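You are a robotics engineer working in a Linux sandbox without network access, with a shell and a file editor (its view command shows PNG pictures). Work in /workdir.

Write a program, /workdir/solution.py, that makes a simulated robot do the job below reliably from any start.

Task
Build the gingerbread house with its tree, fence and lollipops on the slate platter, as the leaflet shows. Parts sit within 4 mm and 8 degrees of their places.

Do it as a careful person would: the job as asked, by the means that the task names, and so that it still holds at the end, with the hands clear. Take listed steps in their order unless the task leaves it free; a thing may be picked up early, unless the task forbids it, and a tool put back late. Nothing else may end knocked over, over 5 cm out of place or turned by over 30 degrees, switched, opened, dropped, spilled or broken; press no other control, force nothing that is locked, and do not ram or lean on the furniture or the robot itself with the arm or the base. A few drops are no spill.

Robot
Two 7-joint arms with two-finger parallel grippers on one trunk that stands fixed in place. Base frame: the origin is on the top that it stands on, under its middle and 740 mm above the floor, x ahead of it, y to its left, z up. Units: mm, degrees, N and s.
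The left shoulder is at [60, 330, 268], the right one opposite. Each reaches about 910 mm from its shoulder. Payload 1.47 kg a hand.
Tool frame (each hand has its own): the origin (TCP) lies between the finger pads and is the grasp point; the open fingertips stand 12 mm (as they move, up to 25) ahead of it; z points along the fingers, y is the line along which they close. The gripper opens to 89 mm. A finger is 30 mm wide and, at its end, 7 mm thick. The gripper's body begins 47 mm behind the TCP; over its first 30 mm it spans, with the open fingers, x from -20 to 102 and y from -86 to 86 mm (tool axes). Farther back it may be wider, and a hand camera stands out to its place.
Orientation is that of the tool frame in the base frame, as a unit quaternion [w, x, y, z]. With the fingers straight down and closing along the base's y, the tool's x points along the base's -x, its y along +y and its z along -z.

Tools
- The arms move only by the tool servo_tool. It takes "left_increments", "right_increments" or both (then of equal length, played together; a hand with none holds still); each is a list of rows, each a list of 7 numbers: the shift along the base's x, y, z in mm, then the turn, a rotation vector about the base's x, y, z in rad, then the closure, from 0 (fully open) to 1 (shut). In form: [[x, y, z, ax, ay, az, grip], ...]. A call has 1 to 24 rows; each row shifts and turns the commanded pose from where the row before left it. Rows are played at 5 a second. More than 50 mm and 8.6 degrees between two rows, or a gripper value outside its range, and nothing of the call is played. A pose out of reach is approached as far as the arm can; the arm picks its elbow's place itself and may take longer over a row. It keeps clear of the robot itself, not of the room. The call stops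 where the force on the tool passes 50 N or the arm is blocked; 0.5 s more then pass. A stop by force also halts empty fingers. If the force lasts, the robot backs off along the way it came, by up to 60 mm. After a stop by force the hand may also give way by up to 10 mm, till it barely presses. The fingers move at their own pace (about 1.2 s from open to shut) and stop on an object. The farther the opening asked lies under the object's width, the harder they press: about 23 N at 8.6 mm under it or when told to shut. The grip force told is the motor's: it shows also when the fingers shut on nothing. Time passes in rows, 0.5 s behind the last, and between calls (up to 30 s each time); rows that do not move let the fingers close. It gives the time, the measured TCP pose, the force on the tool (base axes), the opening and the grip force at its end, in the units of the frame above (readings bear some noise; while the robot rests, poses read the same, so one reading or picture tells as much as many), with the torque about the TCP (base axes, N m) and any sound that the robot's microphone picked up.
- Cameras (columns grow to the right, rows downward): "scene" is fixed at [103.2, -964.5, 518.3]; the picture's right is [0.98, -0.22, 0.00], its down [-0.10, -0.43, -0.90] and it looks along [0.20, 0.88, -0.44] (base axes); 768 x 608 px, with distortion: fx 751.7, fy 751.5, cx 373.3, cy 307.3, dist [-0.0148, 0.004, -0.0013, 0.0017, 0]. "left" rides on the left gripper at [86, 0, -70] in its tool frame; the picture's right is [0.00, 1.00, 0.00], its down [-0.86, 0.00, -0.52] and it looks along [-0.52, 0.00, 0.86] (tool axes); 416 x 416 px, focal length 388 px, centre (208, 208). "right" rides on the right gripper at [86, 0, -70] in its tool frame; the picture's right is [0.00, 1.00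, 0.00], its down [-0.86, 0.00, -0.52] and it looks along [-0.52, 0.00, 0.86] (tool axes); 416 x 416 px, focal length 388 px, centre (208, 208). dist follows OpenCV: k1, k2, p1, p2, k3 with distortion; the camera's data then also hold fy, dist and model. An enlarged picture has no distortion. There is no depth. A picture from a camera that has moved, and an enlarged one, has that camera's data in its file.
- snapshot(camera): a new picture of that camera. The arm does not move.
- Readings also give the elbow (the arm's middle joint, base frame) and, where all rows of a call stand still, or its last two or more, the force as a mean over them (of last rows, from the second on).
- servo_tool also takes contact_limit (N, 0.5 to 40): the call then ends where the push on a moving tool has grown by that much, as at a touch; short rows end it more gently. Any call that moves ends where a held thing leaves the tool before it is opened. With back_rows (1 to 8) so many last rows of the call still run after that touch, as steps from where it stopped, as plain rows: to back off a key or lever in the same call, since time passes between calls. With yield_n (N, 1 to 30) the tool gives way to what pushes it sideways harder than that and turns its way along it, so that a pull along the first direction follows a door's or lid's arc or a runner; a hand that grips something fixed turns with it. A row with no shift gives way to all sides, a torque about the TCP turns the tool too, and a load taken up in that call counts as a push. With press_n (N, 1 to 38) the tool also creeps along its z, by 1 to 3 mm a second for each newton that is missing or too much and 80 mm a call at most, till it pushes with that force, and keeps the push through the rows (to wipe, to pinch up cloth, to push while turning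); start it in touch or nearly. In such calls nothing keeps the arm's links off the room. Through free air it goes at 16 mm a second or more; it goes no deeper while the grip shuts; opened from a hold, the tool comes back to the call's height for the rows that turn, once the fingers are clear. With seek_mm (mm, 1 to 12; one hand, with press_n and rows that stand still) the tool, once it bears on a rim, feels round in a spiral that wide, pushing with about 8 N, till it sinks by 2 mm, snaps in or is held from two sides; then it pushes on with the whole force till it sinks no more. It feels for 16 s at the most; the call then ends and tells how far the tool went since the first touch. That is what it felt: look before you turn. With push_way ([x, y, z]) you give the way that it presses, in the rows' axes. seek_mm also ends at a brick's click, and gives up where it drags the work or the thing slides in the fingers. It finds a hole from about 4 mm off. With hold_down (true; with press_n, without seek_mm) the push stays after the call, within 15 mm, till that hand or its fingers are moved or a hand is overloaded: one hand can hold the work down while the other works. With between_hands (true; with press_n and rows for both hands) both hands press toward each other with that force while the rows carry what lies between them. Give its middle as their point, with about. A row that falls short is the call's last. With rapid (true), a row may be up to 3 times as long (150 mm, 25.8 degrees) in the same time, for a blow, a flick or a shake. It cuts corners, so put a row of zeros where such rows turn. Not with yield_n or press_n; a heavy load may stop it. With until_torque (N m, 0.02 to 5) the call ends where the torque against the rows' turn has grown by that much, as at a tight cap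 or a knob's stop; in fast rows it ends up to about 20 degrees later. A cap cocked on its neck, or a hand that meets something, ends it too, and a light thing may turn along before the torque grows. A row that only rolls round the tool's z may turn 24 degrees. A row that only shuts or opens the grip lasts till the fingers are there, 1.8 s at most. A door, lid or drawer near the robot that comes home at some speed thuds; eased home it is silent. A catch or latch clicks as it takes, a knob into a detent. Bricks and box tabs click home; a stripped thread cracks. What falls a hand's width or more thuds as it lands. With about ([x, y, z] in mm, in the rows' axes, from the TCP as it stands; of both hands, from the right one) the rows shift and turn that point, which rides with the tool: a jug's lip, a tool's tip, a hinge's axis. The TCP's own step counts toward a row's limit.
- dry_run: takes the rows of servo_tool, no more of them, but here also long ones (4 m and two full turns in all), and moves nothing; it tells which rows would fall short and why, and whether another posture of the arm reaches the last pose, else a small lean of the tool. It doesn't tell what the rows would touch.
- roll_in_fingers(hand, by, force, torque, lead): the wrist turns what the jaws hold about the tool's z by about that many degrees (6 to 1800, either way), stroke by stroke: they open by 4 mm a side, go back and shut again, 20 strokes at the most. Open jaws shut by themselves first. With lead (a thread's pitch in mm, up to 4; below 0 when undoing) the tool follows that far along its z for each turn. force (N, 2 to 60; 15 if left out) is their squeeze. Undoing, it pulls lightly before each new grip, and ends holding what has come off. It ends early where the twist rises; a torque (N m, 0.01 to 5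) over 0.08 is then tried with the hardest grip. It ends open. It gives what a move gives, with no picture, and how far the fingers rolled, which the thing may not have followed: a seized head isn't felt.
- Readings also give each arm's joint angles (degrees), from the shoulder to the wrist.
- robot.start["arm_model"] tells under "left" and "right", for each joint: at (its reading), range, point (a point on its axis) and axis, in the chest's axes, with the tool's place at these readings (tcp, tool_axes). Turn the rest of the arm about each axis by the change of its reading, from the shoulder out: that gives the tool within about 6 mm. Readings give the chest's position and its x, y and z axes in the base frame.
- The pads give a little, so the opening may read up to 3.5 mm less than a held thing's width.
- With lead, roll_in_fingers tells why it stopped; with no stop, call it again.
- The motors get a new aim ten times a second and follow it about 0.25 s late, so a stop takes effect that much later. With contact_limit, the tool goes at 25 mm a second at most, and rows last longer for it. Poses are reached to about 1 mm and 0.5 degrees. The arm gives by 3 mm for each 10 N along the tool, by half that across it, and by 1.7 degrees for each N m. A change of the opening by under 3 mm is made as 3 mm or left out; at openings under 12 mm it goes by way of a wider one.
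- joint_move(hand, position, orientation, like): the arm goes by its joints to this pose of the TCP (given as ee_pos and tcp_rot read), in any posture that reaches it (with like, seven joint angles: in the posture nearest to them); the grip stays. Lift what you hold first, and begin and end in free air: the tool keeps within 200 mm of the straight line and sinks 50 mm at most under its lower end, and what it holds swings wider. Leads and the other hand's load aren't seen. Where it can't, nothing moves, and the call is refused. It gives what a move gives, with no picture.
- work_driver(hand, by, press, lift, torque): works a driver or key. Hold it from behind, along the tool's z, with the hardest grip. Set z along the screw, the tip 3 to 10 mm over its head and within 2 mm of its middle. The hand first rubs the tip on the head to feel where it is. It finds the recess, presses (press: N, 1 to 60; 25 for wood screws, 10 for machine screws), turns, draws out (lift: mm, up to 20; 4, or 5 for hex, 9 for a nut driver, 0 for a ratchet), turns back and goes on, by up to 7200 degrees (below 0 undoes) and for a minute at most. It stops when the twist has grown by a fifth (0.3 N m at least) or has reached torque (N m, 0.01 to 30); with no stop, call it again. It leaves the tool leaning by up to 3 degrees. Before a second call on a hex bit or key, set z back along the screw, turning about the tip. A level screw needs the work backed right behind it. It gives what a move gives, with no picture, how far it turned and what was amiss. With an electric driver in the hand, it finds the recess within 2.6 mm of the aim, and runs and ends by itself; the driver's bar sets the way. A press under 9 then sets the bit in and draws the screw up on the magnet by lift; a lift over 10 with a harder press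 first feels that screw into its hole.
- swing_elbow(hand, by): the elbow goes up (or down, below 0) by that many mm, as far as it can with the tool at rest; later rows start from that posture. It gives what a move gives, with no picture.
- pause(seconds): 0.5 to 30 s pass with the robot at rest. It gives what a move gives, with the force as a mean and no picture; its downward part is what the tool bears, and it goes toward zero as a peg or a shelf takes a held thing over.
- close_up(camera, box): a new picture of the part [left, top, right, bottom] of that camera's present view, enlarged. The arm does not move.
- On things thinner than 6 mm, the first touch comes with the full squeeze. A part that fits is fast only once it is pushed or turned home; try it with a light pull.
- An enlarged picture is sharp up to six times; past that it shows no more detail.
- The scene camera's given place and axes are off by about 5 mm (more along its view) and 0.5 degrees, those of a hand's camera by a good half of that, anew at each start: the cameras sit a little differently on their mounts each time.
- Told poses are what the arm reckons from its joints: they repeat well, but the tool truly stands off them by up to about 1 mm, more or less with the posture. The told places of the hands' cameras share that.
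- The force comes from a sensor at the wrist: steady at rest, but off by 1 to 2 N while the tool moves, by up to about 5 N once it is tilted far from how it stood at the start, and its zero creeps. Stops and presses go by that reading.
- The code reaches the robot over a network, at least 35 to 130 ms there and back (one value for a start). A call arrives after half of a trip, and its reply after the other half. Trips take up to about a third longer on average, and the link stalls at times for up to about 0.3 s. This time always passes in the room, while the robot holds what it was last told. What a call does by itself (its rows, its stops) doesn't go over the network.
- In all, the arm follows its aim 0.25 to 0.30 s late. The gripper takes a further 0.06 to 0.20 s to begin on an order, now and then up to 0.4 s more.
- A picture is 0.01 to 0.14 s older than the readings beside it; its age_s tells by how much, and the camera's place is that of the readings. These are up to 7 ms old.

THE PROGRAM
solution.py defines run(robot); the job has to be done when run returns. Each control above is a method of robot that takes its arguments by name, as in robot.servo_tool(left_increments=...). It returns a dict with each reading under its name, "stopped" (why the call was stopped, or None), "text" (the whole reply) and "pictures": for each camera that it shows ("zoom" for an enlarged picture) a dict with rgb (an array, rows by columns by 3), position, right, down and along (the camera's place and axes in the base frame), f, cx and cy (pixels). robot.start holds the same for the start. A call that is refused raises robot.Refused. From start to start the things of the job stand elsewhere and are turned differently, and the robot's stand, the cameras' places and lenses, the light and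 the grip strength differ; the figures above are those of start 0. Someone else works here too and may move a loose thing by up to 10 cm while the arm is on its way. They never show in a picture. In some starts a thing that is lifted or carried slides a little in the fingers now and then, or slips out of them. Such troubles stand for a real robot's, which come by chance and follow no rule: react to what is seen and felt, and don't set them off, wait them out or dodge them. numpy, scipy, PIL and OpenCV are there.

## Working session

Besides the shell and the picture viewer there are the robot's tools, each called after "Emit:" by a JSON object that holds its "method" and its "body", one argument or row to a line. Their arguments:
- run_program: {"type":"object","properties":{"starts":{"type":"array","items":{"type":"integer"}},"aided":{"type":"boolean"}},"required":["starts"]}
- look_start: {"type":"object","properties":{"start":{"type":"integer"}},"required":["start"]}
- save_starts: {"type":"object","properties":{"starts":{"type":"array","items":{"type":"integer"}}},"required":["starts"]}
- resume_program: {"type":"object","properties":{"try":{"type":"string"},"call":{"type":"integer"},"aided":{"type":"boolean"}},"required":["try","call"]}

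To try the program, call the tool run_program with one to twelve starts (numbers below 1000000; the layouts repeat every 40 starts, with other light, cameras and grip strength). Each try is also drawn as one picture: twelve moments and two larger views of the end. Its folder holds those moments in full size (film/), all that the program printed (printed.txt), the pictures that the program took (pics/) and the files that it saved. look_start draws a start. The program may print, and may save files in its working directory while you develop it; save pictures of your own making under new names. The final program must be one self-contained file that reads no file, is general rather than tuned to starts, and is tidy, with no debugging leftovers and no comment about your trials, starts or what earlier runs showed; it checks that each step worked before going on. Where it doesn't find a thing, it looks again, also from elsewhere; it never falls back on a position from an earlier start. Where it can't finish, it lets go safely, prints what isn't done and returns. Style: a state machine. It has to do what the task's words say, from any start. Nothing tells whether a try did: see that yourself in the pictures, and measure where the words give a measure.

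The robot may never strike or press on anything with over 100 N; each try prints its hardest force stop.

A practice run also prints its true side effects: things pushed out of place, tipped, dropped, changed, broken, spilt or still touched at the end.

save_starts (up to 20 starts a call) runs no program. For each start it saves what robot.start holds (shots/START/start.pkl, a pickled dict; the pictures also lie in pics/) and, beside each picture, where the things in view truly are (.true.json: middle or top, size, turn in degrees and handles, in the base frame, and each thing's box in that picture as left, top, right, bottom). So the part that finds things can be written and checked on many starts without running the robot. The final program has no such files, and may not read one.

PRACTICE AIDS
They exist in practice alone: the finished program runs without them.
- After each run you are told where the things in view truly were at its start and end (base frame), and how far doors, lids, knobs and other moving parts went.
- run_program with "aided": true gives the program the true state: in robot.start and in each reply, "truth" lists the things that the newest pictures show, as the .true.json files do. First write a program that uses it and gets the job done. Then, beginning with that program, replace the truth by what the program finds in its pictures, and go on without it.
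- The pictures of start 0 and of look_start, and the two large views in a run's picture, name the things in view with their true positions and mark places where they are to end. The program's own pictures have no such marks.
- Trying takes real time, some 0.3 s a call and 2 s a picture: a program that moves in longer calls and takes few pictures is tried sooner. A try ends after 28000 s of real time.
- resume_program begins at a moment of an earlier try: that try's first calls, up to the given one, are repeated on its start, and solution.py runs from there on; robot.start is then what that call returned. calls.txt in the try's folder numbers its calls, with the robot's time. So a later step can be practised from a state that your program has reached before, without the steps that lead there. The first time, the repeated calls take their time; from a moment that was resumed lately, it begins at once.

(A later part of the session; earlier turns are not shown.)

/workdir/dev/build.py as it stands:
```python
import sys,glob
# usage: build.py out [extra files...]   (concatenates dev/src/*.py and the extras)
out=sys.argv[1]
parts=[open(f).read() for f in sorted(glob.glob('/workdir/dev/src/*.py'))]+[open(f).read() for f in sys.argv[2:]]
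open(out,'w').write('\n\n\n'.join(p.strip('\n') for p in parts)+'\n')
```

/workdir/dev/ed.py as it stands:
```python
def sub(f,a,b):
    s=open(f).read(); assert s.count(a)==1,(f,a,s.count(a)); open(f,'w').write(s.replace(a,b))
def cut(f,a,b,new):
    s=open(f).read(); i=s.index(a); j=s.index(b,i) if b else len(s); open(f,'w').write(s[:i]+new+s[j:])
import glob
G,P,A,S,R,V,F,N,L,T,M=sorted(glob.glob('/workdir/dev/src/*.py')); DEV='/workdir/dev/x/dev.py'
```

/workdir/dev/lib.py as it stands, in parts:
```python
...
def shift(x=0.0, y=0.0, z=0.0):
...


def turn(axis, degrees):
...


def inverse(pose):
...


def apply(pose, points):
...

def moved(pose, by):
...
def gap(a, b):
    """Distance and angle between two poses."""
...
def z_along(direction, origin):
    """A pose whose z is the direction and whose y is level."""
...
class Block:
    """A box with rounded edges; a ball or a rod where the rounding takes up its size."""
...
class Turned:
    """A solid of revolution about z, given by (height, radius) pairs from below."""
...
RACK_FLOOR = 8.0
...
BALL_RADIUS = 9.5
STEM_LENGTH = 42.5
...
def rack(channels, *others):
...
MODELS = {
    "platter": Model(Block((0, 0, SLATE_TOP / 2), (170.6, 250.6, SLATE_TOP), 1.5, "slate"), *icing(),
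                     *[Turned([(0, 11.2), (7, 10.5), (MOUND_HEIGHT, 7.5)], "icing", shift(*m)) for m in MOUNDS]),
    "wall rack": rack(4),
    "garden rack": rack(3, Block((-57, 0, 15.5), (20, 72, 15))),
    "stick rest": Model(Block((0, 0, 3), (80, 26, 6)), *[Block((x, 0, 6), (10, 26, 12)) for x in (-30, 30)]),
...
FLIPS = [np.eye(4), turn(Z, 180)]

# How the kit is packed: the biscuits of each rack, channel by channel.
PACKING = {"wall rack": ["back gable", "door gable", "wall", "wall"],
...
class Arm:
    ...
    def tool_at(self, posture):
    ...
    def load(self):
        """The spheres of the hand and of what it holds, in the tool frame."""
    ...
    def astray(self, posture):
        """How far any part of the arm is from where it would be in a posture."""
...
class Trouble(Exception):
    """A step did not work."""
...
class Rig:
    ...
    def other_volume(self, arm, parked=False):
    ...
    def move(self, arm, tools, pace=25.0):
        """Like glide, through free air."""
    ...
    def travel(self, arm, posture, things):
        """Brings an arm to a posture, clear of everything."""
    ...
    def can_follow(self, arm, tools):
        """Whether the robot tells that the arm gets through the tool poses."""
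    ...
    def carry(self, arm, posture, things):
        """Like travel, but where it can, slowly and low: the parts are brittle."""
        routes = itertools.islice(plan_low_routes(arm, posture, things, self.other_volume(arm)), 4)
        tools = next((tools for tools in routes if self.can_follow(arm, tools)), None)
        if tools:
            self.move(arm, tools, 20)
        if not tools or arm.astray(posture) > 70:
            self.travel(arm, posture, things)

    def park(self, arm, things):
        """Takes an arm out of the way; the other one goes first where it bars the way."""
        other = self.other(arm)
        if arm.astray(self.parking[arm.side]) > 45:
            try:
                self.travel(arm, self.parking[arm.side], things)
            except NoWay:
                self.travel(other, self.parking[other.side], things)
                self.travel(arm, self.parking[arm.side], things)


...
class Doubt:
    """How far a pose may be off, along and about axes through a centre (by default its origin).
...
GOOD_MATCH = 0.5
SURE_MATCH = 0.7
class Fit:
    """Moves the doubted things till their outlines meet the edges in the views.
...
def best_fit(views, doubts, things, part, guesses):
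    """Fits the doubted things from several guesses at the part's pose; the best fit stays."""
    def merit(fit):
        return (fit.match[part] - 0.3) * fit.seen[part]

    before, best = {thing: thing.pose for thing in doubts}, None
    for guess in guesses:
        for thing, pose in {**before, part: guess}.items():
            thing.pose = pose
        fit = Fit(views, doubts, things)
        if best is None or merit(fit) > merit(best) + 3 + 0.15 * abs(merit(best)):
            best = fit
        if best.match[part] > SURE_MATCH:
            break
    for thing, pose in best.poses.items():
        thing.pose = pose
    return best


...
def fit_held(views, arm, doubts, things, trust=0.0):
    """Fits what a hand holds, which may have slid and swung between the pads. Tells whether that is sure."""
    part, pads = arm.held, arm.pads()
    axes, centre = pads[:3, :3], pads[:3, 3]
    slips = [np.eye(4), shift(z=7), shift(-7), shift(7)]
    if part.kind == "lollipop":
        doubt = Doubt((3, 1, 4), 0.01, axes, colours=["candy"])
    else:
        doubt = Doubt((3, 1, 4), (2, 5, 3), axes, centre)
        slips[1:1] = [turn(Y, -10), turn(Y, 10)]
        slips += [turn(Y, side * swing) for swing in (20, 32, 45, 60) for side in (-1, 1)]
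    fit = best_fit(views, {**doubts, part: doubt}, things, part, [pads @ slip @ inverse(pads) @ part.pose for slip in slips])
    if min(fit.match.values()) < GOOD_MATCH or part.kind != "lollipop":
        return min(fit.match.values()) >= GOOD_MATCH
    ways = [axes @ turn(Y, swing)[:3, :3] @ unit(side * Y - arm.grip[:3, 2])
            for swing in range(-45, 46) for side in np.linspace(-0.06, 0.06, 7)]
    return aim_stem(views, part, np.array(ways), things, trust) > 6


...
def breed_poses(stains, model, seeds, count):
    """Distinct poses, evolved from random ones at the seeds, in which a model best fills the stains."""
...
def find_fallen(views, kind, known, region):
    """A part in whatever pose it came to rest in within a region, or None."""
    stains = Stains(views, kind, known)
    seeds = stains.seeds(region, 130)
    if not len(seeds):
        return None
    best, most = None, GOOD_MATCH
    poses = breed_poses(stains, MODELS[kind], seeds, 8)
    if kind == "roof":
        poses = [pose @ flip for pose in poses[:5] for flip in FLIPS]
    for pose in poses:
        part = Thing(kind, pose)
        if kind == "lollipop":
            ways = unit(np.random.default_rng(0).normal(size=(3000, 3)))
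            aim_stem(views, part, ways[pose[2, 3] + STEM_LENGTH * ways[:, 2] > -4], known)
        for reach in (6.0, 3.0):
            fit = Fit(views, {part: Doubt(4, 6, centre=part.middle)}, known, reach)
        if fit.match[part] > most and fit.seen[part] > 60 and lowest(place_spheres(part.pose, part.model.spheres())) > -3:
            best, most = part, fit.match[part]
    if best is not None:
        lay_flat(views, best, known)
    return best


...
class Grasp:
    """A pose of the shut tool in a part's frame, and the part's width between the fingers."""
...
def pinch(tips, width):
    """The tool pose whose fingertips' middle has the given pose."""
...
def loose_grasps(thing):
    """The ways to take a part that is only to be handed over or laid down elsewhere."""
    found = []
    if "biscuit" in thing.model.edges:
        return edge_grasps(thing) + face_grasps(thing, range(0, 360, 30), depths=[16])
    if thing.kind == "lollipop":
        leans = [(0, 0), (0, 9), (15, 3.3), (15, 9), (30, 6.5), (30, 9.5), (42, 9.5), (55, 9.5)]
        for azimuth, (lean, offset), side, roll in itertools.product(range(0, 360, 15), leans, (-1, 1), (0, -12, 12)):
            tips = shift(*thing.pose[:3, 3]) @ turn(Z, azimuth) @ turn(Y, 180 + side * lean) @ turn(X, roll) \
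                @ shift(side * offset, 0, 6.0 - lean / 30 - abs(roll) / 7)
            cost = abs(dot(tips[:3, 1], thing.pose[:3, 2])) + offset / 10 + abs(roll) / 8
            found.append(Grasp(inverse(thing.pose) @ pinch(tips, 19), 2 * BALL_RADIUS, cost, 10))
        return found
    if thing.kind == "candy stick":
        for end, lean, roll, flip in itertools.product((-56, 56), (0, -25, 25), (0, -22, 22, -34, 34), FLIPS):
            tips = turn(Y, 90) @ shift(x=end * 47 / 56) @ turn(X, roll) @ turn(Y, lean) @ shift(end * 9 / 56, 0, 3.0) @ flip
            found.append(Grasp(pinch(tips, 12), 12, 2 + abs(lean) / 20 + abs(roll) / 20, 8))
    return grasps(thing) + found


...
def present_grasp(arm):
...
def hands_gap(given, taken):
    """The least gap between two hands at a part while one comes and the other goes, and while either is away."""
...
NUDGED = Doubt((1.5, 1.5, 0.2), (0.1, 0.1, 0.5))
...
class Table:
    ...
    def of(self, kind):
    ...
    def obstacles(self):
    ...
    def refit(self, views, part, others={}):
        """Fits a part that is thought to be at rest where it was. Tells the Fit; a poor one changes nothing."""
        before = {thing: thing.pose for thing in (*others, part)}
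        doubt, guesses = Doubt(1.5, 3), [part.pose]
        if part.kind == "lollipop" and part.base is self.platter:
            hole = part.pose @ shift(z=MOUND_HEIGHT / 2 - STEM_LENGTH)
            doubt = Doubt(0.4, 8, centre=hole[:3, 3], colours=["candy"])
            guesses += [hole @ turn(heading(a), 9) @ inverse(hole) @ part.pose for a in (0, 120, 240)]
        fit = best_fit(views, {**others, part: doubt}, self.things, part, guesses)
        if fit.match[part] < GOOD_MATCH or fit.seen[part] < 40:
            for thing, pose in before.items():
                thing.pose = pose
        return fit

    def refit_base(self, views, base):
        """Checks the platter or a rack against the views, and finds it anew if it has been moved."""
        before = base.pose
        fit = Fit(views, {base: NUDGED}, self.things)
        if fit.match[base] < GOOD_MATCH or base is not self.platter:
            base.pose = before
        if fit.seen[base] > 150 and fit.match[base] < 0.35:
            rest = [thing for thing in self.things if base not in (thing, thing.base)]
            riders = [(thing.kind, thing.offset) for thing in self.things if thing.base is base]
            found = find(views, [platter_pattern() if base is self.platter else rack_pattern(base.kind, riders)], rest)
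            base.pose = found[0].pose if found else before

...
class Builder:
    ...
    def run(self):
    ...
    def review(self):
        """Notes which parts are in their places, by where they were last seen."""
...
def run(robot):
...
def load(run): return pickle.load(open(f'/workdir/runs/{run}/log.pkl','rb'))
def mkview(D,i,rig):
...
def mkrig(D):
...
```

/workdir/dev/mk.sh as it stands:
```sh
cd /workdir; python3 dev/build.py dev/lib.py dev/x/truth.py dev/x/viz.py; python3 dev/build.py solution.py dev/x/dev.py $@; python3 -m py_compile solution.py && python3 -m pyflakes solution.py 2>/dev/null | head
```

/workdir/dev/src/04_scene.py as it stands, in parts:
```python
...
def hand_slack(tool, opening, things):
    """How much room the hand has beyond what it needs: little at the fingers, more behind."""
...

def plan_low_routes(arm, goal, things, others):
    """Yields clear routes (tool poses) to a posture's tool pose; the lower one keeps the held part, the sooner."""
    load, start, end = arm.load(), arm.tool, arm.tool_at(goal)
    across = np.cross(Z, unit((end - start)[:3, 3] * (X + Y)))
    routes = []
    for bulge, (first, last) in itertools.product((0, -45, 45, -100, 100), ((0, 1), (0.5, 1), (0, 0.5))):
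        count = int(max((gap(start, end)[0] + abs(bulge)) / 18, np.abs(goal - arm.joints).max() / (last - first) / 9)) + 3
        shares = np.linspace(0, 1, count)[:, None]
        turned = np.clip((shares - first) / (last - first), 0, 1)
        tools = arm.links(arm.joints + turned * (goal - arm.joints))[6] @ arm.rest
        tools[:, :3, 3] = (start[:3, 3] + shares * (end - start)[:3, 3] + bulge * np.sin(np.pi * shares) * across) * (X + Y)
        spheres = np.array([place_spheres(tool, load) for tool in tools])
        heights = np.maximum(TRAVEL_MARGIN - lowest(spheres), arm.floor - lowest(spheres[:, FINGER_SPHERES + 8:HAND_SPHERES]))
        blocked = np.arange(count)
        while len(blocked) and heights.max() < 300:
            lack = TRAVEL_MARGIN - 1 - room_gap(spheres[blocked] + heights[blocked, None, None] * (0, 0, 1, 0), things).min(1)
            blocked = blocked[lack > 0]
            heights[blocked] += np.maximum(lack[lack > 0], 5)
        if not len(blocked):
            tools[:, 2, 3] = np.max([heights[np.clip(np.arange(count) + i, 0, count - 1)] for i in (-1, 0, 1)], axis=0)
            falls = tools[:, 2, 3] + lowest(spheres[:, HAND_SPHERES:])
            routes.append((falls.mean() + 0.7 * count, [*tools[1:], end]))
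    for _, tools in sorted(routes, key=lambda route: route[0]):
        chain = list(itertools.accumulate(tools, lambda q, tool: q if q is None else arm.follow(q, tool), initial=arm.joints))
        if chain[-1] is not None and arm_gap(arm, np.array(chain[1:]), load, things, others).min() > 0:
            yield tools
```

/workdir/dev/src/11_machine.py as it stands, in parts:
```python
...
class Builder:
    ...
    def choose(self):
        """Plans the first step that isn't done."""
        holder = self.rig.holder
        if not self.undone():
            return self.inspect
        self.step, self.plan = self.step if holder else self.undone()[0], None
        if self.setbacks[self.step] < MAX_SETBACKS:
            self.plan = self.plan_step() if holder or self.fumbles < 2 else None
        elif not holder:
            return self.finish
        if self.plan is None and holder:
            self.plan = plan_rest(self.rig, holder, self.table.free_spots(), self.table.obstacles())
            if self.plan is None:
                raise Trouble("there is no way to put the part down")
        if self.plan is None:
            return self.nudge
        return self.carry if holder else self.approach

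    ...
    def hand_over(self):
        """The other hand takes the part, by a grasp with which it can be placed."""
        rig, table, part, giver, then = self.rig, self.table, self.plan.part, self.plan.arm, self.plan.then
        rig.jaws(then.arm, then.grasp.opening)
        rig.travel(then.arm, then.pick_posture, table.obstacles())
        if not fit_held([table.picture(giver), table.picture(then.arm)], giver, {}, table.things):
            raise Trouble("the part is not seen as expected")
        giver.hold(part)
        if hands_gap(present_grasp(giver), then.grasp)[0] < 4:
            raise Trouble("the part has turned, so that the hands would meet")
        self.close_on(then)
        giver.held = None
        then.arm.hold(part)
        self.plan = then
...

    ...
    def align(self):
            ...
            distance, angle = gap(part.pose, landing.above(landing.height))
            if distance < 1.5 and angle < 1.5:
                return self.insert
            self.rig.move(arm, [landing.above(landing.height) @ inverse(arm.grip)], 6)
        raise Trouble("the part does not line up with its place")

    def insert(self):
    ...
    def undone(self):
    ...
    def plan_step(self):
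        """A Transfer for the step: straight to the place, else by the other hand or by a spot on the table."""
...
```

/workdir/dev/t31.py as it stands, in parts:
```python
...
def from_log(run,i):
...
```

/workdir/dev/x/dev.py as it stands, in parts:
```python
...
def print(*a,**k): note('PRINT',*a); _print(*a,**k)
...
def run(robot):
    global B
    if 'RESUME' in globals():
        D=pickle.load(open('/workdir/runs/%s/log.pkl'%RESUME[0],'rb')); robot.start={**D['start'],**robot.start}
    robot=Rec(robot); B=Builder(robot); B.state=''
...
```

```bash
cd /workdir/dev; python3 - <<'E'
from ed import *
sub(P,'''rack(3, Block((-57, 0, 15.5), (20, 72, 15))),''','''rack(3, *[Turned([(RACK_FLOOR, 9), (23.5, 9)], None, shift(-57, y)) for y in (-30, 30)]),''')
sub(P,'''# How the kit is packed''','''
def look_alikes(kind):
    """The turns, the first of them none, that leave a part's outline nearly as it is."""
    if kind in ("wall", "fence"):
        return [np.eye(4), shift(z=MODELS[kind].high[2]) @ turn(Y, 180)]
    return FLIPS if kind == "roof" else [np.eye(4)]


# How the kit is packed''')
# fitting
sub(F,'''    """Fits the doubted things from several guesses at the part's pose; the best fit stays."""''','''    """Fits the doubted things with the part as it is thought to be, turned over, or as guessed; the best fit stays."""''')
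sub(F,'''    for guess in guesses:
        for thing, pose in {**before, part: guess}.items():''','''    likely = [part.pose @ flip for flip in look_alikes(part.kind)]
    for count, guess in enumerate(likely + guesses, 1):
        for thing, pose in {**before, part: guess}.items():''')
sub(F,'''        if best.match[part] > SURE_MATCH:''','''        if best.match[part] > SURE_MATCH and count >= len(likely):''')
sub(F,'''slips = [np.eye(4), shift(z=7), shift(-7), shift(7)]''','''slips = [shift(z=7), shift(-7), shift(7)]''')
sub(F,'''slips[1:1] = [turn(Y, -10), turn(Y, 10)]
        slips += [turn(Y, side * swing) for swing in (20, 32, 45, 60) for side in (-1, 1)]''','''swings = [turn(Y, side * swing) for swing in (10, 20, 32, 45, 60) for side in (-1, 1)]
        slips = swings[:2] + slips + swings[2:]''')
sub(T,'''Doubt(1.5, 3), [part.pose]''','''Doubt(1.5, 3), []''')
sub(T,'''guesses += [hole''','''guesses = [hole''')
sub(N,'''    poses = breed_poses(stains, MODELS[kind], seeds, 8)
    if kind == "roof":
        poses = [pose @ flip for pose in poses[:5] for flip in FLIPS]
    for pose in poses:
''','''    flips = look_alikes(kind)
    for pose in (pose @ flip for pose in breed_poses(stains, MODELS[kind], seeds, 10 // len(flips)) for flip in flips):
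''')
sub(T,'''        before = base.pose
        fit = Fit(views, {base: NUDGED}, self.things)
        if fit.match[base] < GOOD_MATCH or base is not self.platter:''','''        before, riders = base.pose, [(thing.kind, thing.offset) for thing in self.things if thing.base is base]
        fit = Fit(views, {base: NUDGED}, self.things)
        if fit.match[base] < GOOD_MATCH or (riders and base is not self.platter):''')
sub(T,'''            riders = [(thing.kind, thing.offset) for thing in self.things if thing.base is base]
            found''','''            found''')
# grasps
sub(L,'''leans, (-1, 1), (0, -12, 12)):''','''leans, (-1, 1), (0, -12, 12, -21, 21)):''')
sub(L,'''2 * BALL_RADIUS, cost, 10))
        return found
''','''2 * BALL_RADIUS, cost, 10 - abs(roll) / 7))
        for grip, lean, depth, flip in itertools.product((24, 17, 11), (0, -15), (3.5, 1.5, 0), FLIPS):
            tips = z_along(thing.pose[:3, 2] * (X + Y), apply(thing.pose, (grip - STEM_LENGTH) * Z)) @ turn(Y, 90 + lean)
            found.append(Grasp(inverse(thing.pose) @ pinch(tips @ shift(15, 0, depth + 1) @ flip, 4.5), 4.5, 4 - grip / 12 - depth / 4, 6))
        return found
''')
# routes
sub(S,'''def plan_low_routes(''','''def plan_high_routes(arm, goal, things, others):
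    """Yields the tool poses along routes by the joints."""
    for route in filter(None, (plan_route(arm, goal, things, others, detour) for detour in range(3))):
        yield [arm.tool_at(q) for a, b in zip([arm.joints, *route], route)
               for q in np.linspace(a, b, int(np.abs(b - a).max() / 6) + 2)[1:]]


def plan_low_routes(''')
cut(R,'''        """Like travel, but where''','''    def park(''','''        """Like travel, but where it can, slowly and low: the parts are brittle and lightly held."""
        situation = arm, posture, things, self.other_volume(arm)
        routes = itertools.chain(itertools.islice(plan_low_routes(*situation), 4), plan_high_routes(*situation))
        tools = next((tools for tools in routes if self.can_follow(arm, tools)), None)
        self.move(arm, tools or [moved(arm.tool, 50 * Z)], 20)
        if not tools or arm.astray(posture) > 70:
            self.travel(arm, posture, things)

''')
# machine
sub(M,'''            if distance < 1.5 and angle < 1.5:
                return self.insert
''','''            if distance < 1.5 and angle < 1.5:
                return self.insert
            if angle > 18:
                raise Trouble("the part has turned in the fingers")
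''')
sub(M,'''        if hands_gap(present_grasp(giver), then.grasp)[0] < 4:
            raise Trouble("the part has turned, so that the hands would meet")''','''        if hands_gap(present_grasp(giver), then.grasp)[0] < 4 or gap(then.arm.tool, part.pose @ then.grasp.tool)[1] > 25:
            raise Trouble("the part has turned in the fingers")''')
sub(M,'''            self.plan = self.plan_step() if holder or self.fumbles < 2 else None
''','''            if self.step is self.undone()[0] and (holder or self.fumbles < 2):
                self.plan = self.plan_step()
''')
E
sh mk.sh; cat t35.py; cat > t44.py <<'E'
from t31 import *
np.set_printoptions(precision=1,suppress=True,linewidth=200)
B,D=from_log('039_start19',134); rig=B.rig; T=B.table; things=T.obstacles()
part=[t for t in T.of('lollipop') if not t.step][0]; rack=T.of('garden rack')[0]
rack.pose=part.pose@inverse(np.array([[0,-1,.1,-38.3],[.1,.1,1,-16.3],[-1,0,.1,16.7],[0,0,0,1]]))*0+rack.pose
vs=[mkview(D,i,mkrig(D)) for i in range(131,135)]
T.refit_base(vs,rack); print((inverse(rack.pose)@part.pose)[:3,3])
for z in (part.pose[2,3],17.5):
  part.pose=moved(part.pose,(z-part.pose[2,3])*Z)
  for g in loose_grasps(part):
    s=hand_slack(part.pose@g.tool,g.opening,things)
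    if min(s)>-0.3: print(round(g.cost,2),g.width,np.round(s,1),(inverse(rack.pose)@part.pose@g.tool)[:3].T.round(2).tolist()[1:])
  t0=time.time(); p=B.plan_step(); print(p and (p.cost,p.arm.side,p.grasp.width),time.time()-t0)
E
python3 t44.py
```

```text
from t34 import *
import os
for run in sys.argv[1:]:
    D=load(run)
    for k,f in enumerate(D['fits']):
        if f['state']!='fallen': continue
        try: D,f,views,known,old=case(run,k)
        except Exception as e: print(run,k,e); continue
        t0=time.time(); p=find_fallen(views,f['kind'],known,f['region'])
        m=Fit(views,{p:Doubt(.01,.01)},known,1.5) if p else None
        tr=[t for i in f['views'] for t in D['log'][i]['truth'] or [] if f['kind'].split()[0][:4] in t['name'] and 'middle' in t]
        d=min([np.linalg.norm(p.middle-t['middle']) for t in tr] or [-1]) if p else -1
        print(run,k,f['kind'],'old',old[0].middle.round() if old else None,'new',p and p.middle.round(),p and '%.2f/%d'%(m.match[p],m.seen[p]),'truth off %.1f'%d,'%.0fs'%(time.time()-t0),flush=True)
[-38.2 -18.1  16.7]
4.34 19.0 [ 0.1 15. ] [[-0.41, 0.86, -0.31], [-0.36, -0.47, -0.81], [-37.92, -9.48, 40.01]]
4.49 19.0 [-0.2  6.8] [[-0.01, 0.96, -0.27], [0.7, -0.19, -0.69], [-47.63, -11.89, 39.26]]
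4.33 19.0 [ 0.4 13.5] [[-0.47, 0.84, -0.27], [-0.51, -0.51, -0.69], [-33.08, -8.06, 39.26]]
3.28 19.0 [ 0.9 21.4] [[-0.4, 0.9, -0.18], [0.53, 0.06, -0.85], [-42.51, -15.33, 39.81]]
4.4 19.0 [ 0.1 15.8] [[-0.31, 0.9, -0.31], [0.58, -0.08, -0.81], [-44.46, -12.16, 40.01]]
4.19 19.0 [ 0.1 11.1] [[-0.62, 0.72, -0.31], [-0.23, -0.54, -0.81], [-40.15, -9.7, 40.01]]
3.3 19.0 [1.1 9.4] [[-0.36, 0.92, -0.16], [0.67, 0.14, -0.73], [-46.9, -17.75, 39.11]]
4.44 19.0 [0.6 6.8] [[-0.26, 0.93, -0.27], [0.72, -0.0, -0.69], [-48.91, -14.54, 39.26]]
4.16 19.0 [0.4 9.2] [[-0.67, 0.69, -0.27], [-0.36, -0.62, -0.69], [-35.85, -7.07, 39.26]]
4.27 19.0 [ 0.1 20.8] [[-0.53, 0.79, -0.31], [0.58, 0.07, -0.81], [-45.78, -13.98, 40.01]]
4.32 19.0 [0.6 6.8] [[-0.49, 0.83, -0.27], [0.7, 0.18, -0.69], [-49.46, -17.42, 39.27]]
3.95 19.0 [0.4 7. ] [[-0.83, 0.49, -0.27], [-0.19, -0.7, -0.69], [-38.78, -6.83, 39.26]]
4.09 19.0 [ 0.1 16.8] [[-0.72, 0.62, -0.31], [0.54, 0.22, -0.81], [-46.58, -16.07, 40.01]]
4.15 19.0 [0.4 6.8] [[-0.69, 0.68, -0.27], [0.62, 0.36, -0.69], [-49.24, -20.35, 39.27]]
3.87 19.0 [ 0.1 13.8] [[-0.85, 0.42, -0.31], [0.47, 0.36, -0.81], [-46.81, -18.3, 40.02]]
3.38 19.0 [-0.2 20.2] [[0.1, -0.98, 0.18], [-0.49, -0.21, -0.85], [-35.84, -13.57, 39.81]]
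4.44 19.0 [ 0.1 16.7] [[0.18, -0.93, 0.31], [-0.47, -0.36, -0.81], [-35.71, -9.85, 40.01]]
3.38 19.0 [1.  4.7] [[0.14, -0.98, 0.16], [-0.66, -0.21, -0.73], [-30.83, -13.51, 39.11]]
4.44 19.0 [0.6 1.4] [[0.24, -0.93, 0.27], [-0.63, -0.36, -0.69], [-30.67, -9.73, 39.26]]
4.34 19.0 [ 0.1 15. ] [[0.41, -0.86, 0.31], [-0.36, -0.47, -0.81], [-37.92, -9.48, 40.01]]
4.49 19.0 [-0.2  9.9] [[0.01, -0.96, 0.27], [0.7, -0.19, -0.69], [-47.63, -11.89, 39.26]]
4.19 19.0 [ 0.1 11.1] [[0.62, -0.72, 0.31], [-0.23, -0.54, -0.81], [-40.15, -9.7, 40.01]]
3.28 19.0 [ 0.9 21.4] [[0.4, -0.9, 0.18], [0.53, 0.06, -0.85], [-42.51, -15.33, 39.81]]
4.4 19.0 [ 0.1 15.8] [[0.31, -0.9, 0.31], [0.58, -0.08, -0.81], [-44.46, -12.16, 40.01]]
4.16 19.0 [0.4 0.1] [[0.67, -0.69, 0.27], [-0.36, -0.62, -0.69], [-35.85, -7.07, 39.26]]
3.3 19.0 [ 1.1 18. ] [[0.36, -0.92, 0.16], [0.67, 0.14, -0.73], [-46.9, -17.75, 39.11]]
4.44 19.0 [ 0.6 16.9] [[0.26, -0.93, 0.27], [0.72, -0.0, -0.69], [-48.91, -14.54, 39.26]]
3.33 19.0 [ 0.2 12.6] [[0.34, -0.93, 0.12], [0.8, 0.22, -0.56], [-51.46, -20.25, 37.12]]
4.27 19.0 [ 0.1 20.8] [[0.53, -0.79, 0.31], [0.58, 0.07, -0.81], [-45.78, -13.98, 40.01]]
3.95 19.0 [0.4 6.8] [[0.83, -0.49, 0.27], [-0.19, -0.7, -0.69], [-38.78, -6.83, 39.26]]
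4.32 19.0 [ 0.6 18.1] [[0.49, -0.83, 0.27], [0.7, 0.18, -0.69], [-49.46, -17.42, 39.27]]
4.37 19.0 [ 1.2 14.1] [[0.45, -0.87, 0.21], [0.8, 0.28, -0.54], [-53.26, -20.98, 37.23]]
4.09 19.0 [ 0.1 16.8] [[0.72, -0.62, 0.31], [0.54, 0.22, -0.81], [-46.58, -16.07, 40.01]]
4.15 19.0 [ 0.4 14.1] [[0.69, -0.68, 0.27], [0.62, 0.36, -0.69], [-49.24, -20.35, 39.27]]
3.87 19.0 [ 0.1 13.8] [[0.85, -0.42, 0.31], [0.47, 0.36, -0.81], [-46.81, -18.3, 40.02]]
3.38 19.0 [-0.2 20.2] [[-0.1, 0.98, -0.18], [-0.49, -0.21, -0.85], [-35.84, -13.57, 39.81]]
4.44 19.0 [ 0.1 16.7] [[-0.18, 0.93, -0.31], [-0.47, -0.36, -0.81], [-35.71, -9.85, 40.01]]
3.38 19.0 [ 1.  16.5] [[-0.14, 0.98, -0.16], [-0.66, -0.21, -0.73], [-30.83, -13.51, 39.11]]
4.44 19.0 [ 0.6 13.7] [[-0.24, 0.93, -0.27], [-0.63, -0.36, -0.69], [-30.67, -9.73, 39.26]]
3.39 19.0 [ 0.2 10.9] [[-0.17, 0.98, -0.12], [-0.8, -0.21, -0.56], [-25.64, -13.44, 37.12]]
2.21 4.5 [-0.2 22. ] [[-1.0, 0.1, -0.0], [0.0, -0.0, -1.0], [-42.63, -64.12, 32.97]]
2.21 4.5 [-0.2 22. ] [[1.0, -0.1, 0.0], [0.0, -0.0, -1.0], [-42.63, -64.12, 32.97]]
2.71 4.5 [ 0.  23.7] [[-1.0, 0.1, -0.0], [0.0, -0.0, -1.0], [-42.63, -64.12, 34.97]]
2.71 4.5 [ 0.  23.7] [[1.0, -0.1, 0.0], [0.0, -0.0, -1.0], [-42.63, -64.12, 34.97]]
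3.08 4.5 [ 0.  25.1] [[-1.0, 0.1, -0.0], [0.0, -0.0, -1.0], [-42.63, -64.12, 36.47]]
3.08 4.5 [ 0.  25.1] [[1.0, -0.1, 0.0], [0.0, -0.0, -1.0], [-42.63, -64.12, 36.47]]
3.08 4.5 [ 0.1 26.2] [[-1.0, 0.1, -0.0], [0.02, 0.26, -0.97], [-43.16, -69.69, 31.79]]
3.08 4.5 [ 0.1 26.2] [[1.0, -0.1, 0.0], [0.02, 0.26, -0.97], [-43.16, -69.69, 31.79]]
(np.float64(5.24632242495398), 'right', 4.5) 18.46890664100647
4.32 19.0 [ 0.5 15. ] [[-0.33, 0.88, -0.35], [-0.14, -0.41, -0.9], [-43.44, -11.12, 40.15]]
4.47 19.0 [-0.2 12.2] [[-0.06, 0.95, -0.31], [0.54, -0.23, -0.81], [-42.72, -10.75, 40.89]]
4.34 19.0 [ 1.  15.7] [[-0.41, 0.86, -0.31], [-0.36, -0.47, -0.81], [-37.92, -9.48, 40.89]]
4.49 19.0 [0.4 7.7] [[-0.01, 0.96, -0.27], [0.7, -0.19, -0.69], [-47.63, -11.89, 40.14]]
4.33 19.0 [ 1.3 14.3] [[-0.47, 0.84, -0.27], [-0.51, -0.51, -0.69], [-33.08, -8.06, 40.14]]
4.32 19.0 [-0.1  0. ] [[-0.52, 0.83, -0.21], [-0.65, -0.54, -0.54], [-28.08, -6.58, 38.1]]
3.34 19.0 [ 0.5 13.8] [[-0.46, 0.81, -0.36], [0.18, -0.31, -0.93], [-42.13, -11.24, 38.07]]
3.34 19.0 [ 0.5 13.8] [[-0.46, 0.81, -0.36], [0.18, -0.31, -0.93], [-42.13, -11.24, 38.07]]
4.24 19.0 [ 0.5 14.5] [[-0.46, 0.81, -0.36], [0.18, -0.31, -0.93], [-49.94, -15.71, 38.08]]
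4.19 19.0 [ 0.5 13.7] [[-0.54, 0.76, -0.35], [-0.03, -0.43, -0.9], [-45.06, -12.71, 40.16]]
3.28 19.0 [ 1.4 22.1] [[-0.4, 0.9, -0.18], [0.53, 0.06, -0.85], [-42.51, -15.33, 40.69]]
4.4 19.0 [ 1.  16.5] [[-0.31, 0.9, -0.31], [0.58, -0.08, -0.81], [-44.46, -12.16, 40.89]]
4.19 19.0 [ 1. 12.] [[-0.62, 0.72, -0.31], [-0.23, -0.54, -0.81], [-40.15, -9.7, 40.89]]
3.3 19.0 [ 1.1 10.3] [[-0.36, 0.92, -0.16], [0.67, 0.14, -0.73], [-46.9, -17.75, 39.98]]
4.44 19.0 [1.  7.7] [[-0.26, 0.93, -0.27], [0.72, -0.0, -0.69], [-48.91, -14.54, 40.14]]
4.16 19.0 [ 1.3 10. ] [[-0.67, 0.69, -0.27], [-0.36, -0.62, -0.69], [-35.85, -7.07, 40.14]]
2.1 19.0 [-0.2 19.5] [[-0.69, 0.69, -0.21], [0.15, -0.15, -0.98], [-41.25, -15.02, 37.8]]
3.17 19.0 [ 0.5 14.5] [[-0.66, 0.66, -0.36], [0.25, -0.26, -0.93], [-43.76, -12.48, 38.07]]
2.1 19.0 [-0.2 19.5] [[-0.69, 0.69, -0.21], [0.15, -0.15, -0.98], [-41.25, -15.02, 37.8]]
3.17 19.0 [ 0.5 14.5] [[-0.66, 0.66, -0.36], [0.25, -0.26, -0.93], [-43.76, -12.48, 38.07]]
3.0 19.0 [-0.2 18.1] [[-0.69, 0.69, -0.21], [0.15, -0.15, -0.98], [-34.86, -8.68, 37.79]]
4.07 19.0 [ 0.5 13.3] [[-0.66, 0.66, -0.36], [0.25, -0.26, -0.93], [-37.37, -6.15, 38.07]]
2.47 19.0 [ 0.  21.7] [[-0.65, 0.73, -0.2], [0.33, 0.03, -0.94], [-42.86, -16.47, 38.44]]
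4.15 19.0 [ 0.5 17.8] [[-0.59, 0.73, -0.35], [0.42, -0.09, -0.9], [-41.57, -10.05, 40.15]]
4.27 19.0 [ 1.  21.4] [[-0.53, 0.79, -0.31], [0.58, 0.07, -0.81], [-45.78, -13.97, 40.89]]
4.32 19.0 [1.5 7.7] [[-0.49, 0.83, -0.27], [0.7, 0.18, -0.69], [-49.46, -17.42, 40.14]]
3.95 19.0 [1.3 7.9] [[-0.83, 0.49, -0.27], [-0.19, -0.7, -0.69], [-38.78, -6.83, 40.13]]
3.92 19.0 [-0.   3.1] [[-0.87, 0.46, -0.21], [-0.29, -0.79, -0.53], [-35.18, -3.05, 38.09]]
2.78 19.0 [-0.2 18.6] [[-0.85, 0.49, -0.21], [0.18, -0.11, -0.98], [-37.4, -8.13, 37.79]]
3.87 19.0 [ 0.5 14.3] [[-0.81, 0.47, -0.36], [0.31, -0.18, -0.93], [-40.49, -6.33, 38.07]]
3.95 19.0 [ 0.5 20.6] [[-0.76, 0.55, -0.35], [0.43, 0.03, -0.9], [-43.53, -11.19, 40.15]]
4.09 19.0 [ 1.  17.5] [[-0.72, 0.62, -0.31], [0.54, 0.22, -0.81], [-46.58, -16.07, 40.89]]
4.15 19.0 [1.3 7.7] [[-0.69, 0.68, -0.27], [0.62, 0.36, -0.69], [-49.24, -20.35, 40.15]]
3.67 19.0 [-0.1  2.9] [[-0.95, 0.22, -0.21], [-0.08, -0.84, -0.53], [-39.17, -2.78, 38.09]]
2.54 19.0 [-0.1 21.2] [[-0.94, 0.26, -0.21], [0.2, -0.06, -0.98], [-40.0, -8.26, 37.79]]
3.64 19.0 [ 0.5 18.4] [[-0.9, 0.24, -0.36], [0.35, -0.1, -0.93], [-43.45, -7.32, 38.07]]
3.73 19.0 [ 0.5 17.3] [[-0.88, 0.33, -0.35], [0.41, 0.14, -0.9], [-45.13, -12.8, 40.16]]
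3.87 19.0 [ 0.4 14.6] [[-0.85, 0.42, -0.31], [0.47, 0.36, -0.81], [-46.81, -18.3, 40.89]]
4.4 19.0 [ 0.4 17.6] [[0.09, -0.93, 0.35], [-0.24, -0.36, -0.9], [-41.46, -10.01, 40.15]]
3.38 19.0 [ 0.7 21.1] [[0.1, -0.98, 0.18], [-0.49, -0.21, -0.85], [-35.84, -13.57, 40.69]]
4.44 19.0 [ 1.  17.6] [[0.18, -0.93, 0.31], [-0.47, -0.36, -0.81], [-35.71, -9.85, 40.89]]
3.38 19.0 [1.  5.3] [[0.14, -0.98, 0.16], [-0.66, -0.21, -0.73], [-30.83, -13.51, 39.98]]
4.44 19.0 [1.5 1.9] [[0.24, -0.93, 0.27], [-0.63, -0.36, -0.69], [-30.67, -9.73, 40.14]]
4.32 19.0 [ 0.5 15. ] [[0.33, -0.88, 0.35], [-0.14, -0.41, -0.9], [-43.44, -11.12, 40.15]]
4.34 19.0 [ 1.  15.7] [[0.41, -0.86, 0.31], [-0.36, -0.47, -0.81], [-37.92, -9.48, 40.89]]
4.47 19.0 [-0.2 12.2] [[0.06, -0.95, 0.31], [0.54, -0.23, -0.81], [-42.72, -10.75, 40.89]]
4.49 19.0 [ 0.4 10.6] [[0.01, -0.96, 0.27], [0.7, -0.19, -0.69], [-47.63, -11.89, 40.14]]
3.34 19.0 [ 0.5 13.8] [[0.46, -0.81, 0.36], [0.18, -0.31, -0.93], [-42.13, -11.24, 38.07]]
3.34 19.0 [ 0.5 13.8] [[0.46, -0.81, 0.36], [0.18, -0.31, -0.93], [-42.13, -11.24, 38.07]]
4.24 19.0 [ 0.5 14.5] [[0.46, -0.81, 0.36], [0.18, -0.31, -0.93], [-49.94, -15.71, 38.08]]
4.19 19.0 [ 0.5 13.7] [[0.54, -0.76, 0.35], [-0.03, -0.43, -0.9], [-45.06, -12.71, 40.16]]
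4.19 19.0 [ 1. 12.] [[0.62, -0.72, 0.31], [-0.23, -0.54, -0.81], [-40.15, -9.7, 40.89]]
3.28 19.0 [ 1.4 22.1] [[0.4, -0.9, 0.18], [0.53, 0.06, -0.85], [-42.51, -15.33, 40.69]]
4.4 19.0 [ 1.  16.5] [[0.31, -0.9, 0.31], [0.58, -0.08, -0.81], [-44.46, -12.16, 40.89]]
4.16 19.0 [1.3 0.6] [[0.67, -0.69, 0.27], [-0.36, -0.62, -0.69], [-35.85, -7.07, 40.14]]
3.3 19.0 [ 1.1 18.8] [[0.36, -0.92, 0.16], [0.67, 0.14, -0.73], [-46.9, -17.75, 39.98]]
4.44 19.0 [ 1.  17.4] [[0.26, -0.93, 0.27], [0.72, -0.0, -0.69], [-48.91, -14.54, 40.14]]
3.33 19.0 [ 0.2 13.4] [[0.34, -0.93, 0.12], [0.8, 0.22, -0.56], [-51.46, -20.25, 37.99]]
2.1 19.0 [-0.2 19.5] [[0.69, -0.69, 0.21], [0.15, -0.15, -0.98], [-41.25, -15.02, 37.8]]
3.17 19.0 [ 0.5 14.5] [[0.66, -0.66, 0.36], [0.25, -0.26, -0.93], [-43.76, -12.48, 38.07]]
2.1 19.0 [-0.2 19.5] [[0.69, -0.69, 0.21], [0.15, -0.15, -0.98], [-41.25, -15.02, 37.8]]
3.17 19.0 [ 0.5 14.5] [[0.66, -0.66, 0.36], [0.25, -0.26, -0.93], [-43.76, -12.48, 38.07]]
3.0 19.0 [-0.2 18.1] [[0.69, -0.69, 0.21], [0.15, -0.15, -0.98], [-34.86, -8.68, 37.79]]
4.07 19.0 [ 0.5 13.3] [[0.66, -0.66, 0.36], [0.25, -0.26, -0.93], [-37.37, -6.15, 38.07]]
2.47 19.0 [ 0.  21.7] [[0.65, -0.73, 0.2], [0.33, 0.03, -0.94], [-42.86, -16.47, 38.44]]
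4.15 19.0 [ 0.5 17.8] [[0.59, -0.73, 0.35], [0.42, -0.09, -0.9], [-41.57, -10.05, 40.15]]
4.27 19.0 [ 1.  21.4] [[0.53, -0.79, 0.31], [0.58, 0.07, -0.81], [-45.78, -13.97, 40.89]]
3.95 19.0 [1.3 7.7] [[0.83, -0.49, 0.27], [-0.19, -0.7, -0.69], [-38.78, -6.83, 40.13]]
4.32 19.0 [ 1.5 18.7] [[0.49, -0.83, 0.27], [0.7, 0.18, -0.69], [-49.46, -17.42, 40.14]]
4.37 19.0 [ 1.8 14.9] [[0.45, -0.87, 0.21], [0.8, 0.28, -0.54], [-53.26, -20.98, 38.11]]
2.78 19.0 [-0.2 18.6] [[0.85, -0.49, 0.21], [0.18, -0.11, -0.98], [-37.4, -8.13, 37.79]]
3.87 19.0 [ 0.5 14.3] [[0.81, -0.47, 0.36], [0.31, -0.18, -0.93], [-40.49, -6.33, 38.07]]
3.95 19.0 [ 0.5 20.6] [[0.76, -0.55, 0.35], [0.43, 0.03, -0.9], [-43.53, -11.19, 40.15]]
4.09 19.0 [ 1.  17.5] [[0.72, -0.62, 0.31], [0.54, 0.22, -0.81], [-46.58, -16.07, 40.89]]
4.15 19.0 [ 1.3 14.7] [[0.69, -0.68, 0.27], [0.62, 0.36, -0.69], [-49.24, -20.35, 40.15]]
4.2 19.0 [-0.  11.9] [[0.66, -0.72, 0.21], [0.69, 0.48, -0.54], [-52.0, -24.78, 38.11]]
2.54 19.0 [-0.1 21.2] [[0.94, -0.26, 0.21], [0.2, -0.06, -0.98], [-40.0, -8.26, 37.79]]
3.64 19.0 [ 0.5 18.4] [[0.9, -0.24, 0.36], [0.35, -0.1, -0.93], [-43.45, -7.32, 38.07]]
3.73 19.0 [ 0.5 17.3] [[0.88, -0.33, 0.35], [0.41, 0.14, -0.9], [-45.13, -12.8, 40.16]]
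3.87 19.0 [ 0.4 14.6] [[0.85, -0.42, 0.31], [0.47, 0.36, -0.81], [-46.81, -18.3, 40.89]]
4.4 19.0 [ 0.4 17.6] [[-0.09, 0.93, -0.35], [-0.24, -0.36, -0.9], [-41.46, -10.01, 40.15]]
3.38 19.0 [ 0.7 21.1] [[-0.1, 0.98, -0.18], [-0.49, -0.21, -0.85], [-35.84, -13.57, 40.69]]
4.44 19.0 [ 1.  17.6] [[-0.18, 0.93, -0.31], [-0.47, -0.36, -0.81], [-35.71, -9.85, 40.89]]
3.38 19.0 [ 1.  17.4] [[-0.14, 0.98, -0.16], [-0.66, -0.21, -0.73], [-30.83, -13.51, 39.98]]
4.44 19.0 [ 1.5 14.5] [[-0.24, 0.93, -0.27], [-0.63, -0.36, -0.69], [-30.67, -9.73, 40.14]]
3.39 19.0 [ 0.7 11.8] [[-0.17, 0.98, -0.12], [-0.8, -0.21, -0.56], [-25.64, -13.44, 37.99]]
4.45 19.0 [0.1 9.4] [[-0.29, 0.93, -0.21], [-0.77, -0.36, -0.54], [-25.46, -9.6, 38.1]]
2.21 4.5 [ 0.  22.7] [[-1.0, 0.1, -0.0], [0.0, -0.0, -1.0], [-42.63, -64.12, 33.85]]
2.21 4.5 [ 0.  22.7] [[1.0, -0.1, 0.0], [0.0, -0.0, -1.0], [-42.63, -64.12, 33.85]]
2.71 4.5 [ 0.  24.5] [[-1.0, 0.1, -0.0], [0.0, -0.0, -1.0], [-42.63, -64.12, 35.85]]
2.71 4.5 [ 0.  24.5] [[1.0, -0.1, 0.0], [0.0, -0.0, -1.0], [-42.63, -64.12, 35.85]]
3.08 4.5 [ 0.  25.9] [[-1.0, 0.1, -0.0], [0.0, -0.0, -1.0], [-42.63, -64.12, 37.35]]
3.08 4.5 [ 0.  25.9] [[1.0, -0.1, 0.0], [0.0, -0.0, -1.0], [-42.63, -64.12, 37.35]]
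2.71 4.5 [-0.2 25.5] [[-1.0, 0.1, -0.0], [0.02, 0.26, -0.97], [-43.13, -69.31, 31.22]]
2.71 4.5 [-0.2 25.5] [[1.0, -0.1, 0.0], [0.02, 0.26, -0.97], [-43.13, -69.31, 31.22]]
3.08 4.5 [ 0.1 27. ] [[-1.0, 0.1, -0.0], [0.02, 0.26, -0.97], [-43.16, -69.69, 32.67]]
3.08 4.5 [ 0.1 27. ] [[1.0, -0.1, 0.0], [0.02, 0.26, -0.97], [-43.16, -69.69, 32.67]]
(np.float64(4.52495215427323), 'left', 19.0) 17.127387523651123
```

```bash
cd /workdir/dev; cat x/exp14.py; python3 t35.py 039_start10 039_start2 039_start6 039_start19 2>&1 | cut -c1-150 | head -20; python3 - <<'E'
from lib import *
for r,rng in(('039_start10',range(22,29)),('039_start3',range(126,140))):
    D=load(r); print(r,[(i,D['log'][i]['call'],D['log'][i]['name']) for i in rng if i<len(D['log'])])
E
grep -n "" ../runs/039_start19/calls.txt | sed -n '1,3p;522,526p' | cut -c1-150
```

```text
RESUME=('037_start0',82)
def experiment(B):
    B.survey=B.choose; B.fumbles=2; B.run()
039_start10 10 wall old [ 405. -216.   24.] new [ 405. -216.   24.] 0.78/708 truth off -1.0 2s
039_start2 26 roof old [208. 104.  11.] new [208. 104.  11.] 0.98/739 truth off -1.0 4s
039_start2 55 pointed tree old [ 424. -152.   37.] new [ 424. -152.   37.] 0.88/462 truth off -1.0 1s
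039_start6 50 fence old [ 357. -350.   25.] new [ 357. -350.   25.] 0.76/313 truth off -1.0 2s
039_start6 66 lollipop old [478.   2.   7.] new [478.   2.   7.] 0.89/349 truth off -1.0 4s
039_start19 31 roof old [ 180. -292.   11.] new [ 180. -292.   11.] 0.98/653 truth off -1.0 3s
039_start19 37 roof old [ 199. -293.   11.] new [ 199. -293.   11.] 0.98/698 truth off -1.0 4s
039_start19 81 lollipop old [ 372. -320.   15.] new [ 372. -320.   15.] 0.94/316 truth off -1.0 6s
039_start19 85 lollipop old [ 367. -322.   15.] new [ 367. -322.   15.] 0.93/298 truth off -1.0 5s
039_start19 89 lollipop old [ 364. -322.   15.] new [ 364. -322.   15.] 0.91/292 truth off -1.0 5s
039_start19 93 lollipop old [ 362. -324.   15.] new [ 362. -324.   15.] 0.96/293 truth off -1.0 5s
039_start19 97 lollipop old [ 363. -324.   15.] new [ 363. -324.   15.] 0.95/295 truth off -1.0 5s
039_start19 101 lollipop old [ 362. -324.   15.] new [ 362. -324.   15.] 0.89/290 truth off -1.0 5s
039_start19 105 lollipop old [ 360. -324.   15.] new [ 360. -324.   15.] 0.94/295 truth off -1.0 5s
039_start19 109 lollipop old [ 360. -324.   15.] new [ 360. -324.   15.] 0.93/289 truth off -1.0 5s
039_start10 [(22, 80, 'check right wall'), (23, 85, 'approach left wall'), (24, 99, 'search left wall'), (25, 102, 'search left wall'), (26, 105, 'search left wall'), (27, 109, 'search left wall'), (28, 115, 'approach left wall')]
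039_start3 [(126, 471, 'insert left lollipop'), (127, 477, 'check left lollipop'), (128, 479, 'check left lollipop')]
1:1 3.2 s joint_move
2:2 4.8 s joint_move
3:3 6.1 s pause
522:522 942.9 s joint_move
523:523 944.2 s pause
524:524 944.3 s snapshot
525:525 948.5 s joint_move
526:526 949.9 s pause
```

```bash
cd /workdir/dev; python3 - <<'E'
from ed import *
sub(DEV,'''    if 'RESUME' in globals():
        D=''','''    global RESUME
    if 'RESUMES' in globals(): RESUME=RESUMES[min(RESUMES,key=lambda t:abs(t-robot.start['time']))]
    if 'RESUME' in globals():
        D=''')
E
cat > rz.py <<'E'
# rz.py RUN logidx : the call number in calls.txt of that picture's pause
from lib import *
D=load(sys.argv[1]); i=int(sys.argv[2]); c=D['log'][i]['call']; t=D['calls'][c-2][2]['time']
L=[l.split() for l in open('/workdir/runs/%s/calls.txt'%sys.argv[1])]
print(sys.argv[1],i,D['log'][i]['name'],t,[l for l in L if abs(float(l[1])-t)<0.06])
E
python3 rz.py 039_start19 127; python3 rz.py 039_start10 39; python3 rz.py 039_start3 128
cat > x/exp15.py <<'E'
RESUMES={944:('039_start19',127),332:('039_start10',39),789:('039_start3',128)}
def experiment(B):
    B.review(); B.survey=B.choose; B.run()
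E
sh mk.sh dev/x/exp15.py
```

```text
039_start19 127 search right lollipop 940.2 [['520', '940.2', 's', 'pause'], ['521', '940.2', 's', 'snapshot']]
039_start10 39 approach back gable 332.1 [['163', '332.1', 's', 'pause']]
039_start3 128 check left lollipop 788.7 [['478', '788.7', 's', 'pause']]
```

Emit:
{"method": "resume_program", "body": {
  "try": "039_start19",
  "call": 520
}}

```text
start 19: the program ran to its end; ended at 1976 s after 531 calls; force stops 0; side effects: none; picture: runs/040_start19/film.png
truly, at the start (base frame, mm): slate platter middle [341.0, -68.0, 12.0], turned -96.0 degrees; gingerbread side wall middle [318.0, 168.0, 36.0], turned -90.0 degrees; gingerbread side wall middle [356.0, 168.0, 36.0], turned -90.0 degrees; gingerbread door gable middle [394.0, 168.0, 52.0], turned -90.0 degrees; gingerbread back gable middle [432.0, 168.0, 52.0], turned -90.0 degrees; gingerbread roof panel middle [111.0, 178.0, 11.0], turned 45.0 degrees; gingerbread roof panel middle [177.0, -301.0, 11.0], turned 154.0 degrees; striped candy stick middle [167.0, -41.0, 12.0], turned -34.0 degrees; forked tree biscuit middle [445.0, -302.0, 37.0], turned -105.0 degrees; pointed tree biscuit middle [482.0, -311.0, 45.0], turned -105.0 degrees; fence biscuit middle [409.0, -292.0, 26.0], turned -105.0 degrees; orange lollipop middle [380.0, -319.0, 15.0], turned 169.0 degrees; orange lollipop middle [177.0, -176.0, 6.0], turned 32.0 degrees; gingerbread leaflet middle [575.0, 56.0, 133.0], turned -94.0 degrees; garden biscuit holder middle [427.0, -297.0, 12.0], turned -105.0 degrees; wall biscuit holder middle [375.0, 168.0, 9.0], turned -90.0 degrees
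truly, at the end (base frame, mm): slate platter middle [341.0, -68.0, 12.0], turned -96.0 degrees; gingerbread side wall middle [360.0, -60.0, 40.0], turned 174.0 degrees; gingerbread side wall middle [368.0, 11.0, 40.0], turned 174.0 degrees; gingerbread door gable middle [329.0, -20.0, 56.0], turned -96.0 degrees; gingerbread back gable middle [400.0, -28.0, 56.0], turned -96.0 degrees; gingerbread roof panel middle [368.0, 7.0, 90.0], turned -96.0 degrees; gingerbread roof panel middle [165.0, 126.0, 11.0], turned -116.0 degrees; striped candy stick middle [358.0, -73.0, 72.0], turned -96.0 degrees; forked tree biscuit middle [367.0, -149.0, 41.0], turned -96.0 degrees; pointed tree biscuit middle [367.0, -149.0, 49.0], turned 175.0 degrees; fence biscuit middle [281.0, -137.0, 30.0], turned -96.0 degrees; orange lollipop middle [277.0, -57.0, 38.0], turned 92.0 degrees; orange lollipop middle [283.0, 23.0, 38.0], turned 31.0 degrees; green biscuit cutter middle [330.0, 380.0, 16.0], turned 25.0 degrees; wooden lid middle [445.0, 440.0, 18.0], turned -90.0 degrees; orange biscuit cutter middle [245.0, 320.0, 16.0], turned -21.0 degrees
right roof: the part is no longer in its place
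right roof: the part did not go home
right roof: the part did not go home
right roof: the part did not go home
right roof: the part did not go home
right roof: the part did not go home
right roof: the part did not go home
right roof: the part did not go home
right roof: the part did not go home
right roof: the part did not go home
Not done: right roof, candy stick, left lollipop.
```

Emit:
{"method": "resume_program", "body": {
  "try": "039_start3",
  "call": 478
}}

```text
start 3: the program ran to its end; ended at 947 s after 74 calls; force stops 0; side effects: none; picture: runs/041_start3/film.png
truly, at the start (base frame, mm): slate platter middle [404.0, -117.0, 12.0], turned -99.0 degrees; gingerbread side wall middle [357.0, 139.0, 36.0], turned -89.0 degrees; gingerbread side wall middle [395.0, 140.0, 36.0], turned -89.0 degrees; gingerbread door gable middle [433.0, 141.0, 52.0], turned -89.0 degrees; gingerbread back gable middle [471.0, 141.0, 52.0], turned -89.0 degrees; gingerbread roof panel middle [238.0, 152.0, 11.0], turned 73.0 degrees; gingerbread roof panel middle [201.0, -239.0, 11.0], turned 148.0 degrees; striped candy stick middle [233.0, 3.0, 12.0], turned -8.0 degrees; forked tree biscuit middle [384.0, -375.0, 37.0], turned -83.0 degrees; pointed tree biscuit middle [422.0, -371.0, 45.0], turned -83.0 degrees; fence biscuit middle [346.0, -380.0, 26.0], turned -83.0 degrees; orange lollipop middle [111.0, -98.0, 6.0], turned 51.0 degrees; orange lollipop middle [238.0, -361.0, 6.0], turned -64.0 degrees; gingerbread leaflet middle [626.0, -97.0, 133.0], turned -89.0 degrees; garden biscuit holder middle [365.0, -377.0, 12.0], turned -83.0 degrees; wall biscuit holder middle [414.0, 140.0, 9.0], turned -89.0 degrees
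truly, at the end (base frame, mm): slate platter middle [404.0, -117.0, 12.0], turned -99.0 degrees; gingerbread side wall middle [422.0, -111.0, 40.0], turned 171.0 degrees; gingerbread side wall middle [434.0, -40.0, 40.0], turned 171.0 degrees; gingerbread door gable middle [393.0, -70.0, 56.0], turned -99.0 degrees; gingerbread back gable middle [463.0, -81.0, 56.0], turned -99.0 degrees; gingerbread roof panel middle [434.0, -44.0, 90.0], turned 81.0 degrees; gingerbread roof panel middle [423.0, -107.0, 90.0], turned -99.0 degrees; striped candy stick middle [429.0, -76.0, 107.0], turned 81.0 degrees; forked tree biscuit middle [426.0, -200.0, 41.0], turned -99.0 degrees; pointed tree biscuit middle [426.0, -200.0, 49.0], turned 171.0 degrees; fence biscuit middle [341.0, -182.0, 30.0], turned -98.0 degrees; orange lollipop middle [354.0, -25.0, 38.0], turned 131.0 degrees; orange lollipop middle [340.0, -101.0, 38.0], turned 131.0 degrees; green biscuit cutter middle [380.0, 330.0, 16.0], turned 25.0 degrees; purple biscuit cutter middle [260.0, 350.0, 16.0], turned -90.0 degrees; orange biscuit cutter middle [295.0, 270.0, 16.0], turned -21.0 degrees
The house is built.
```

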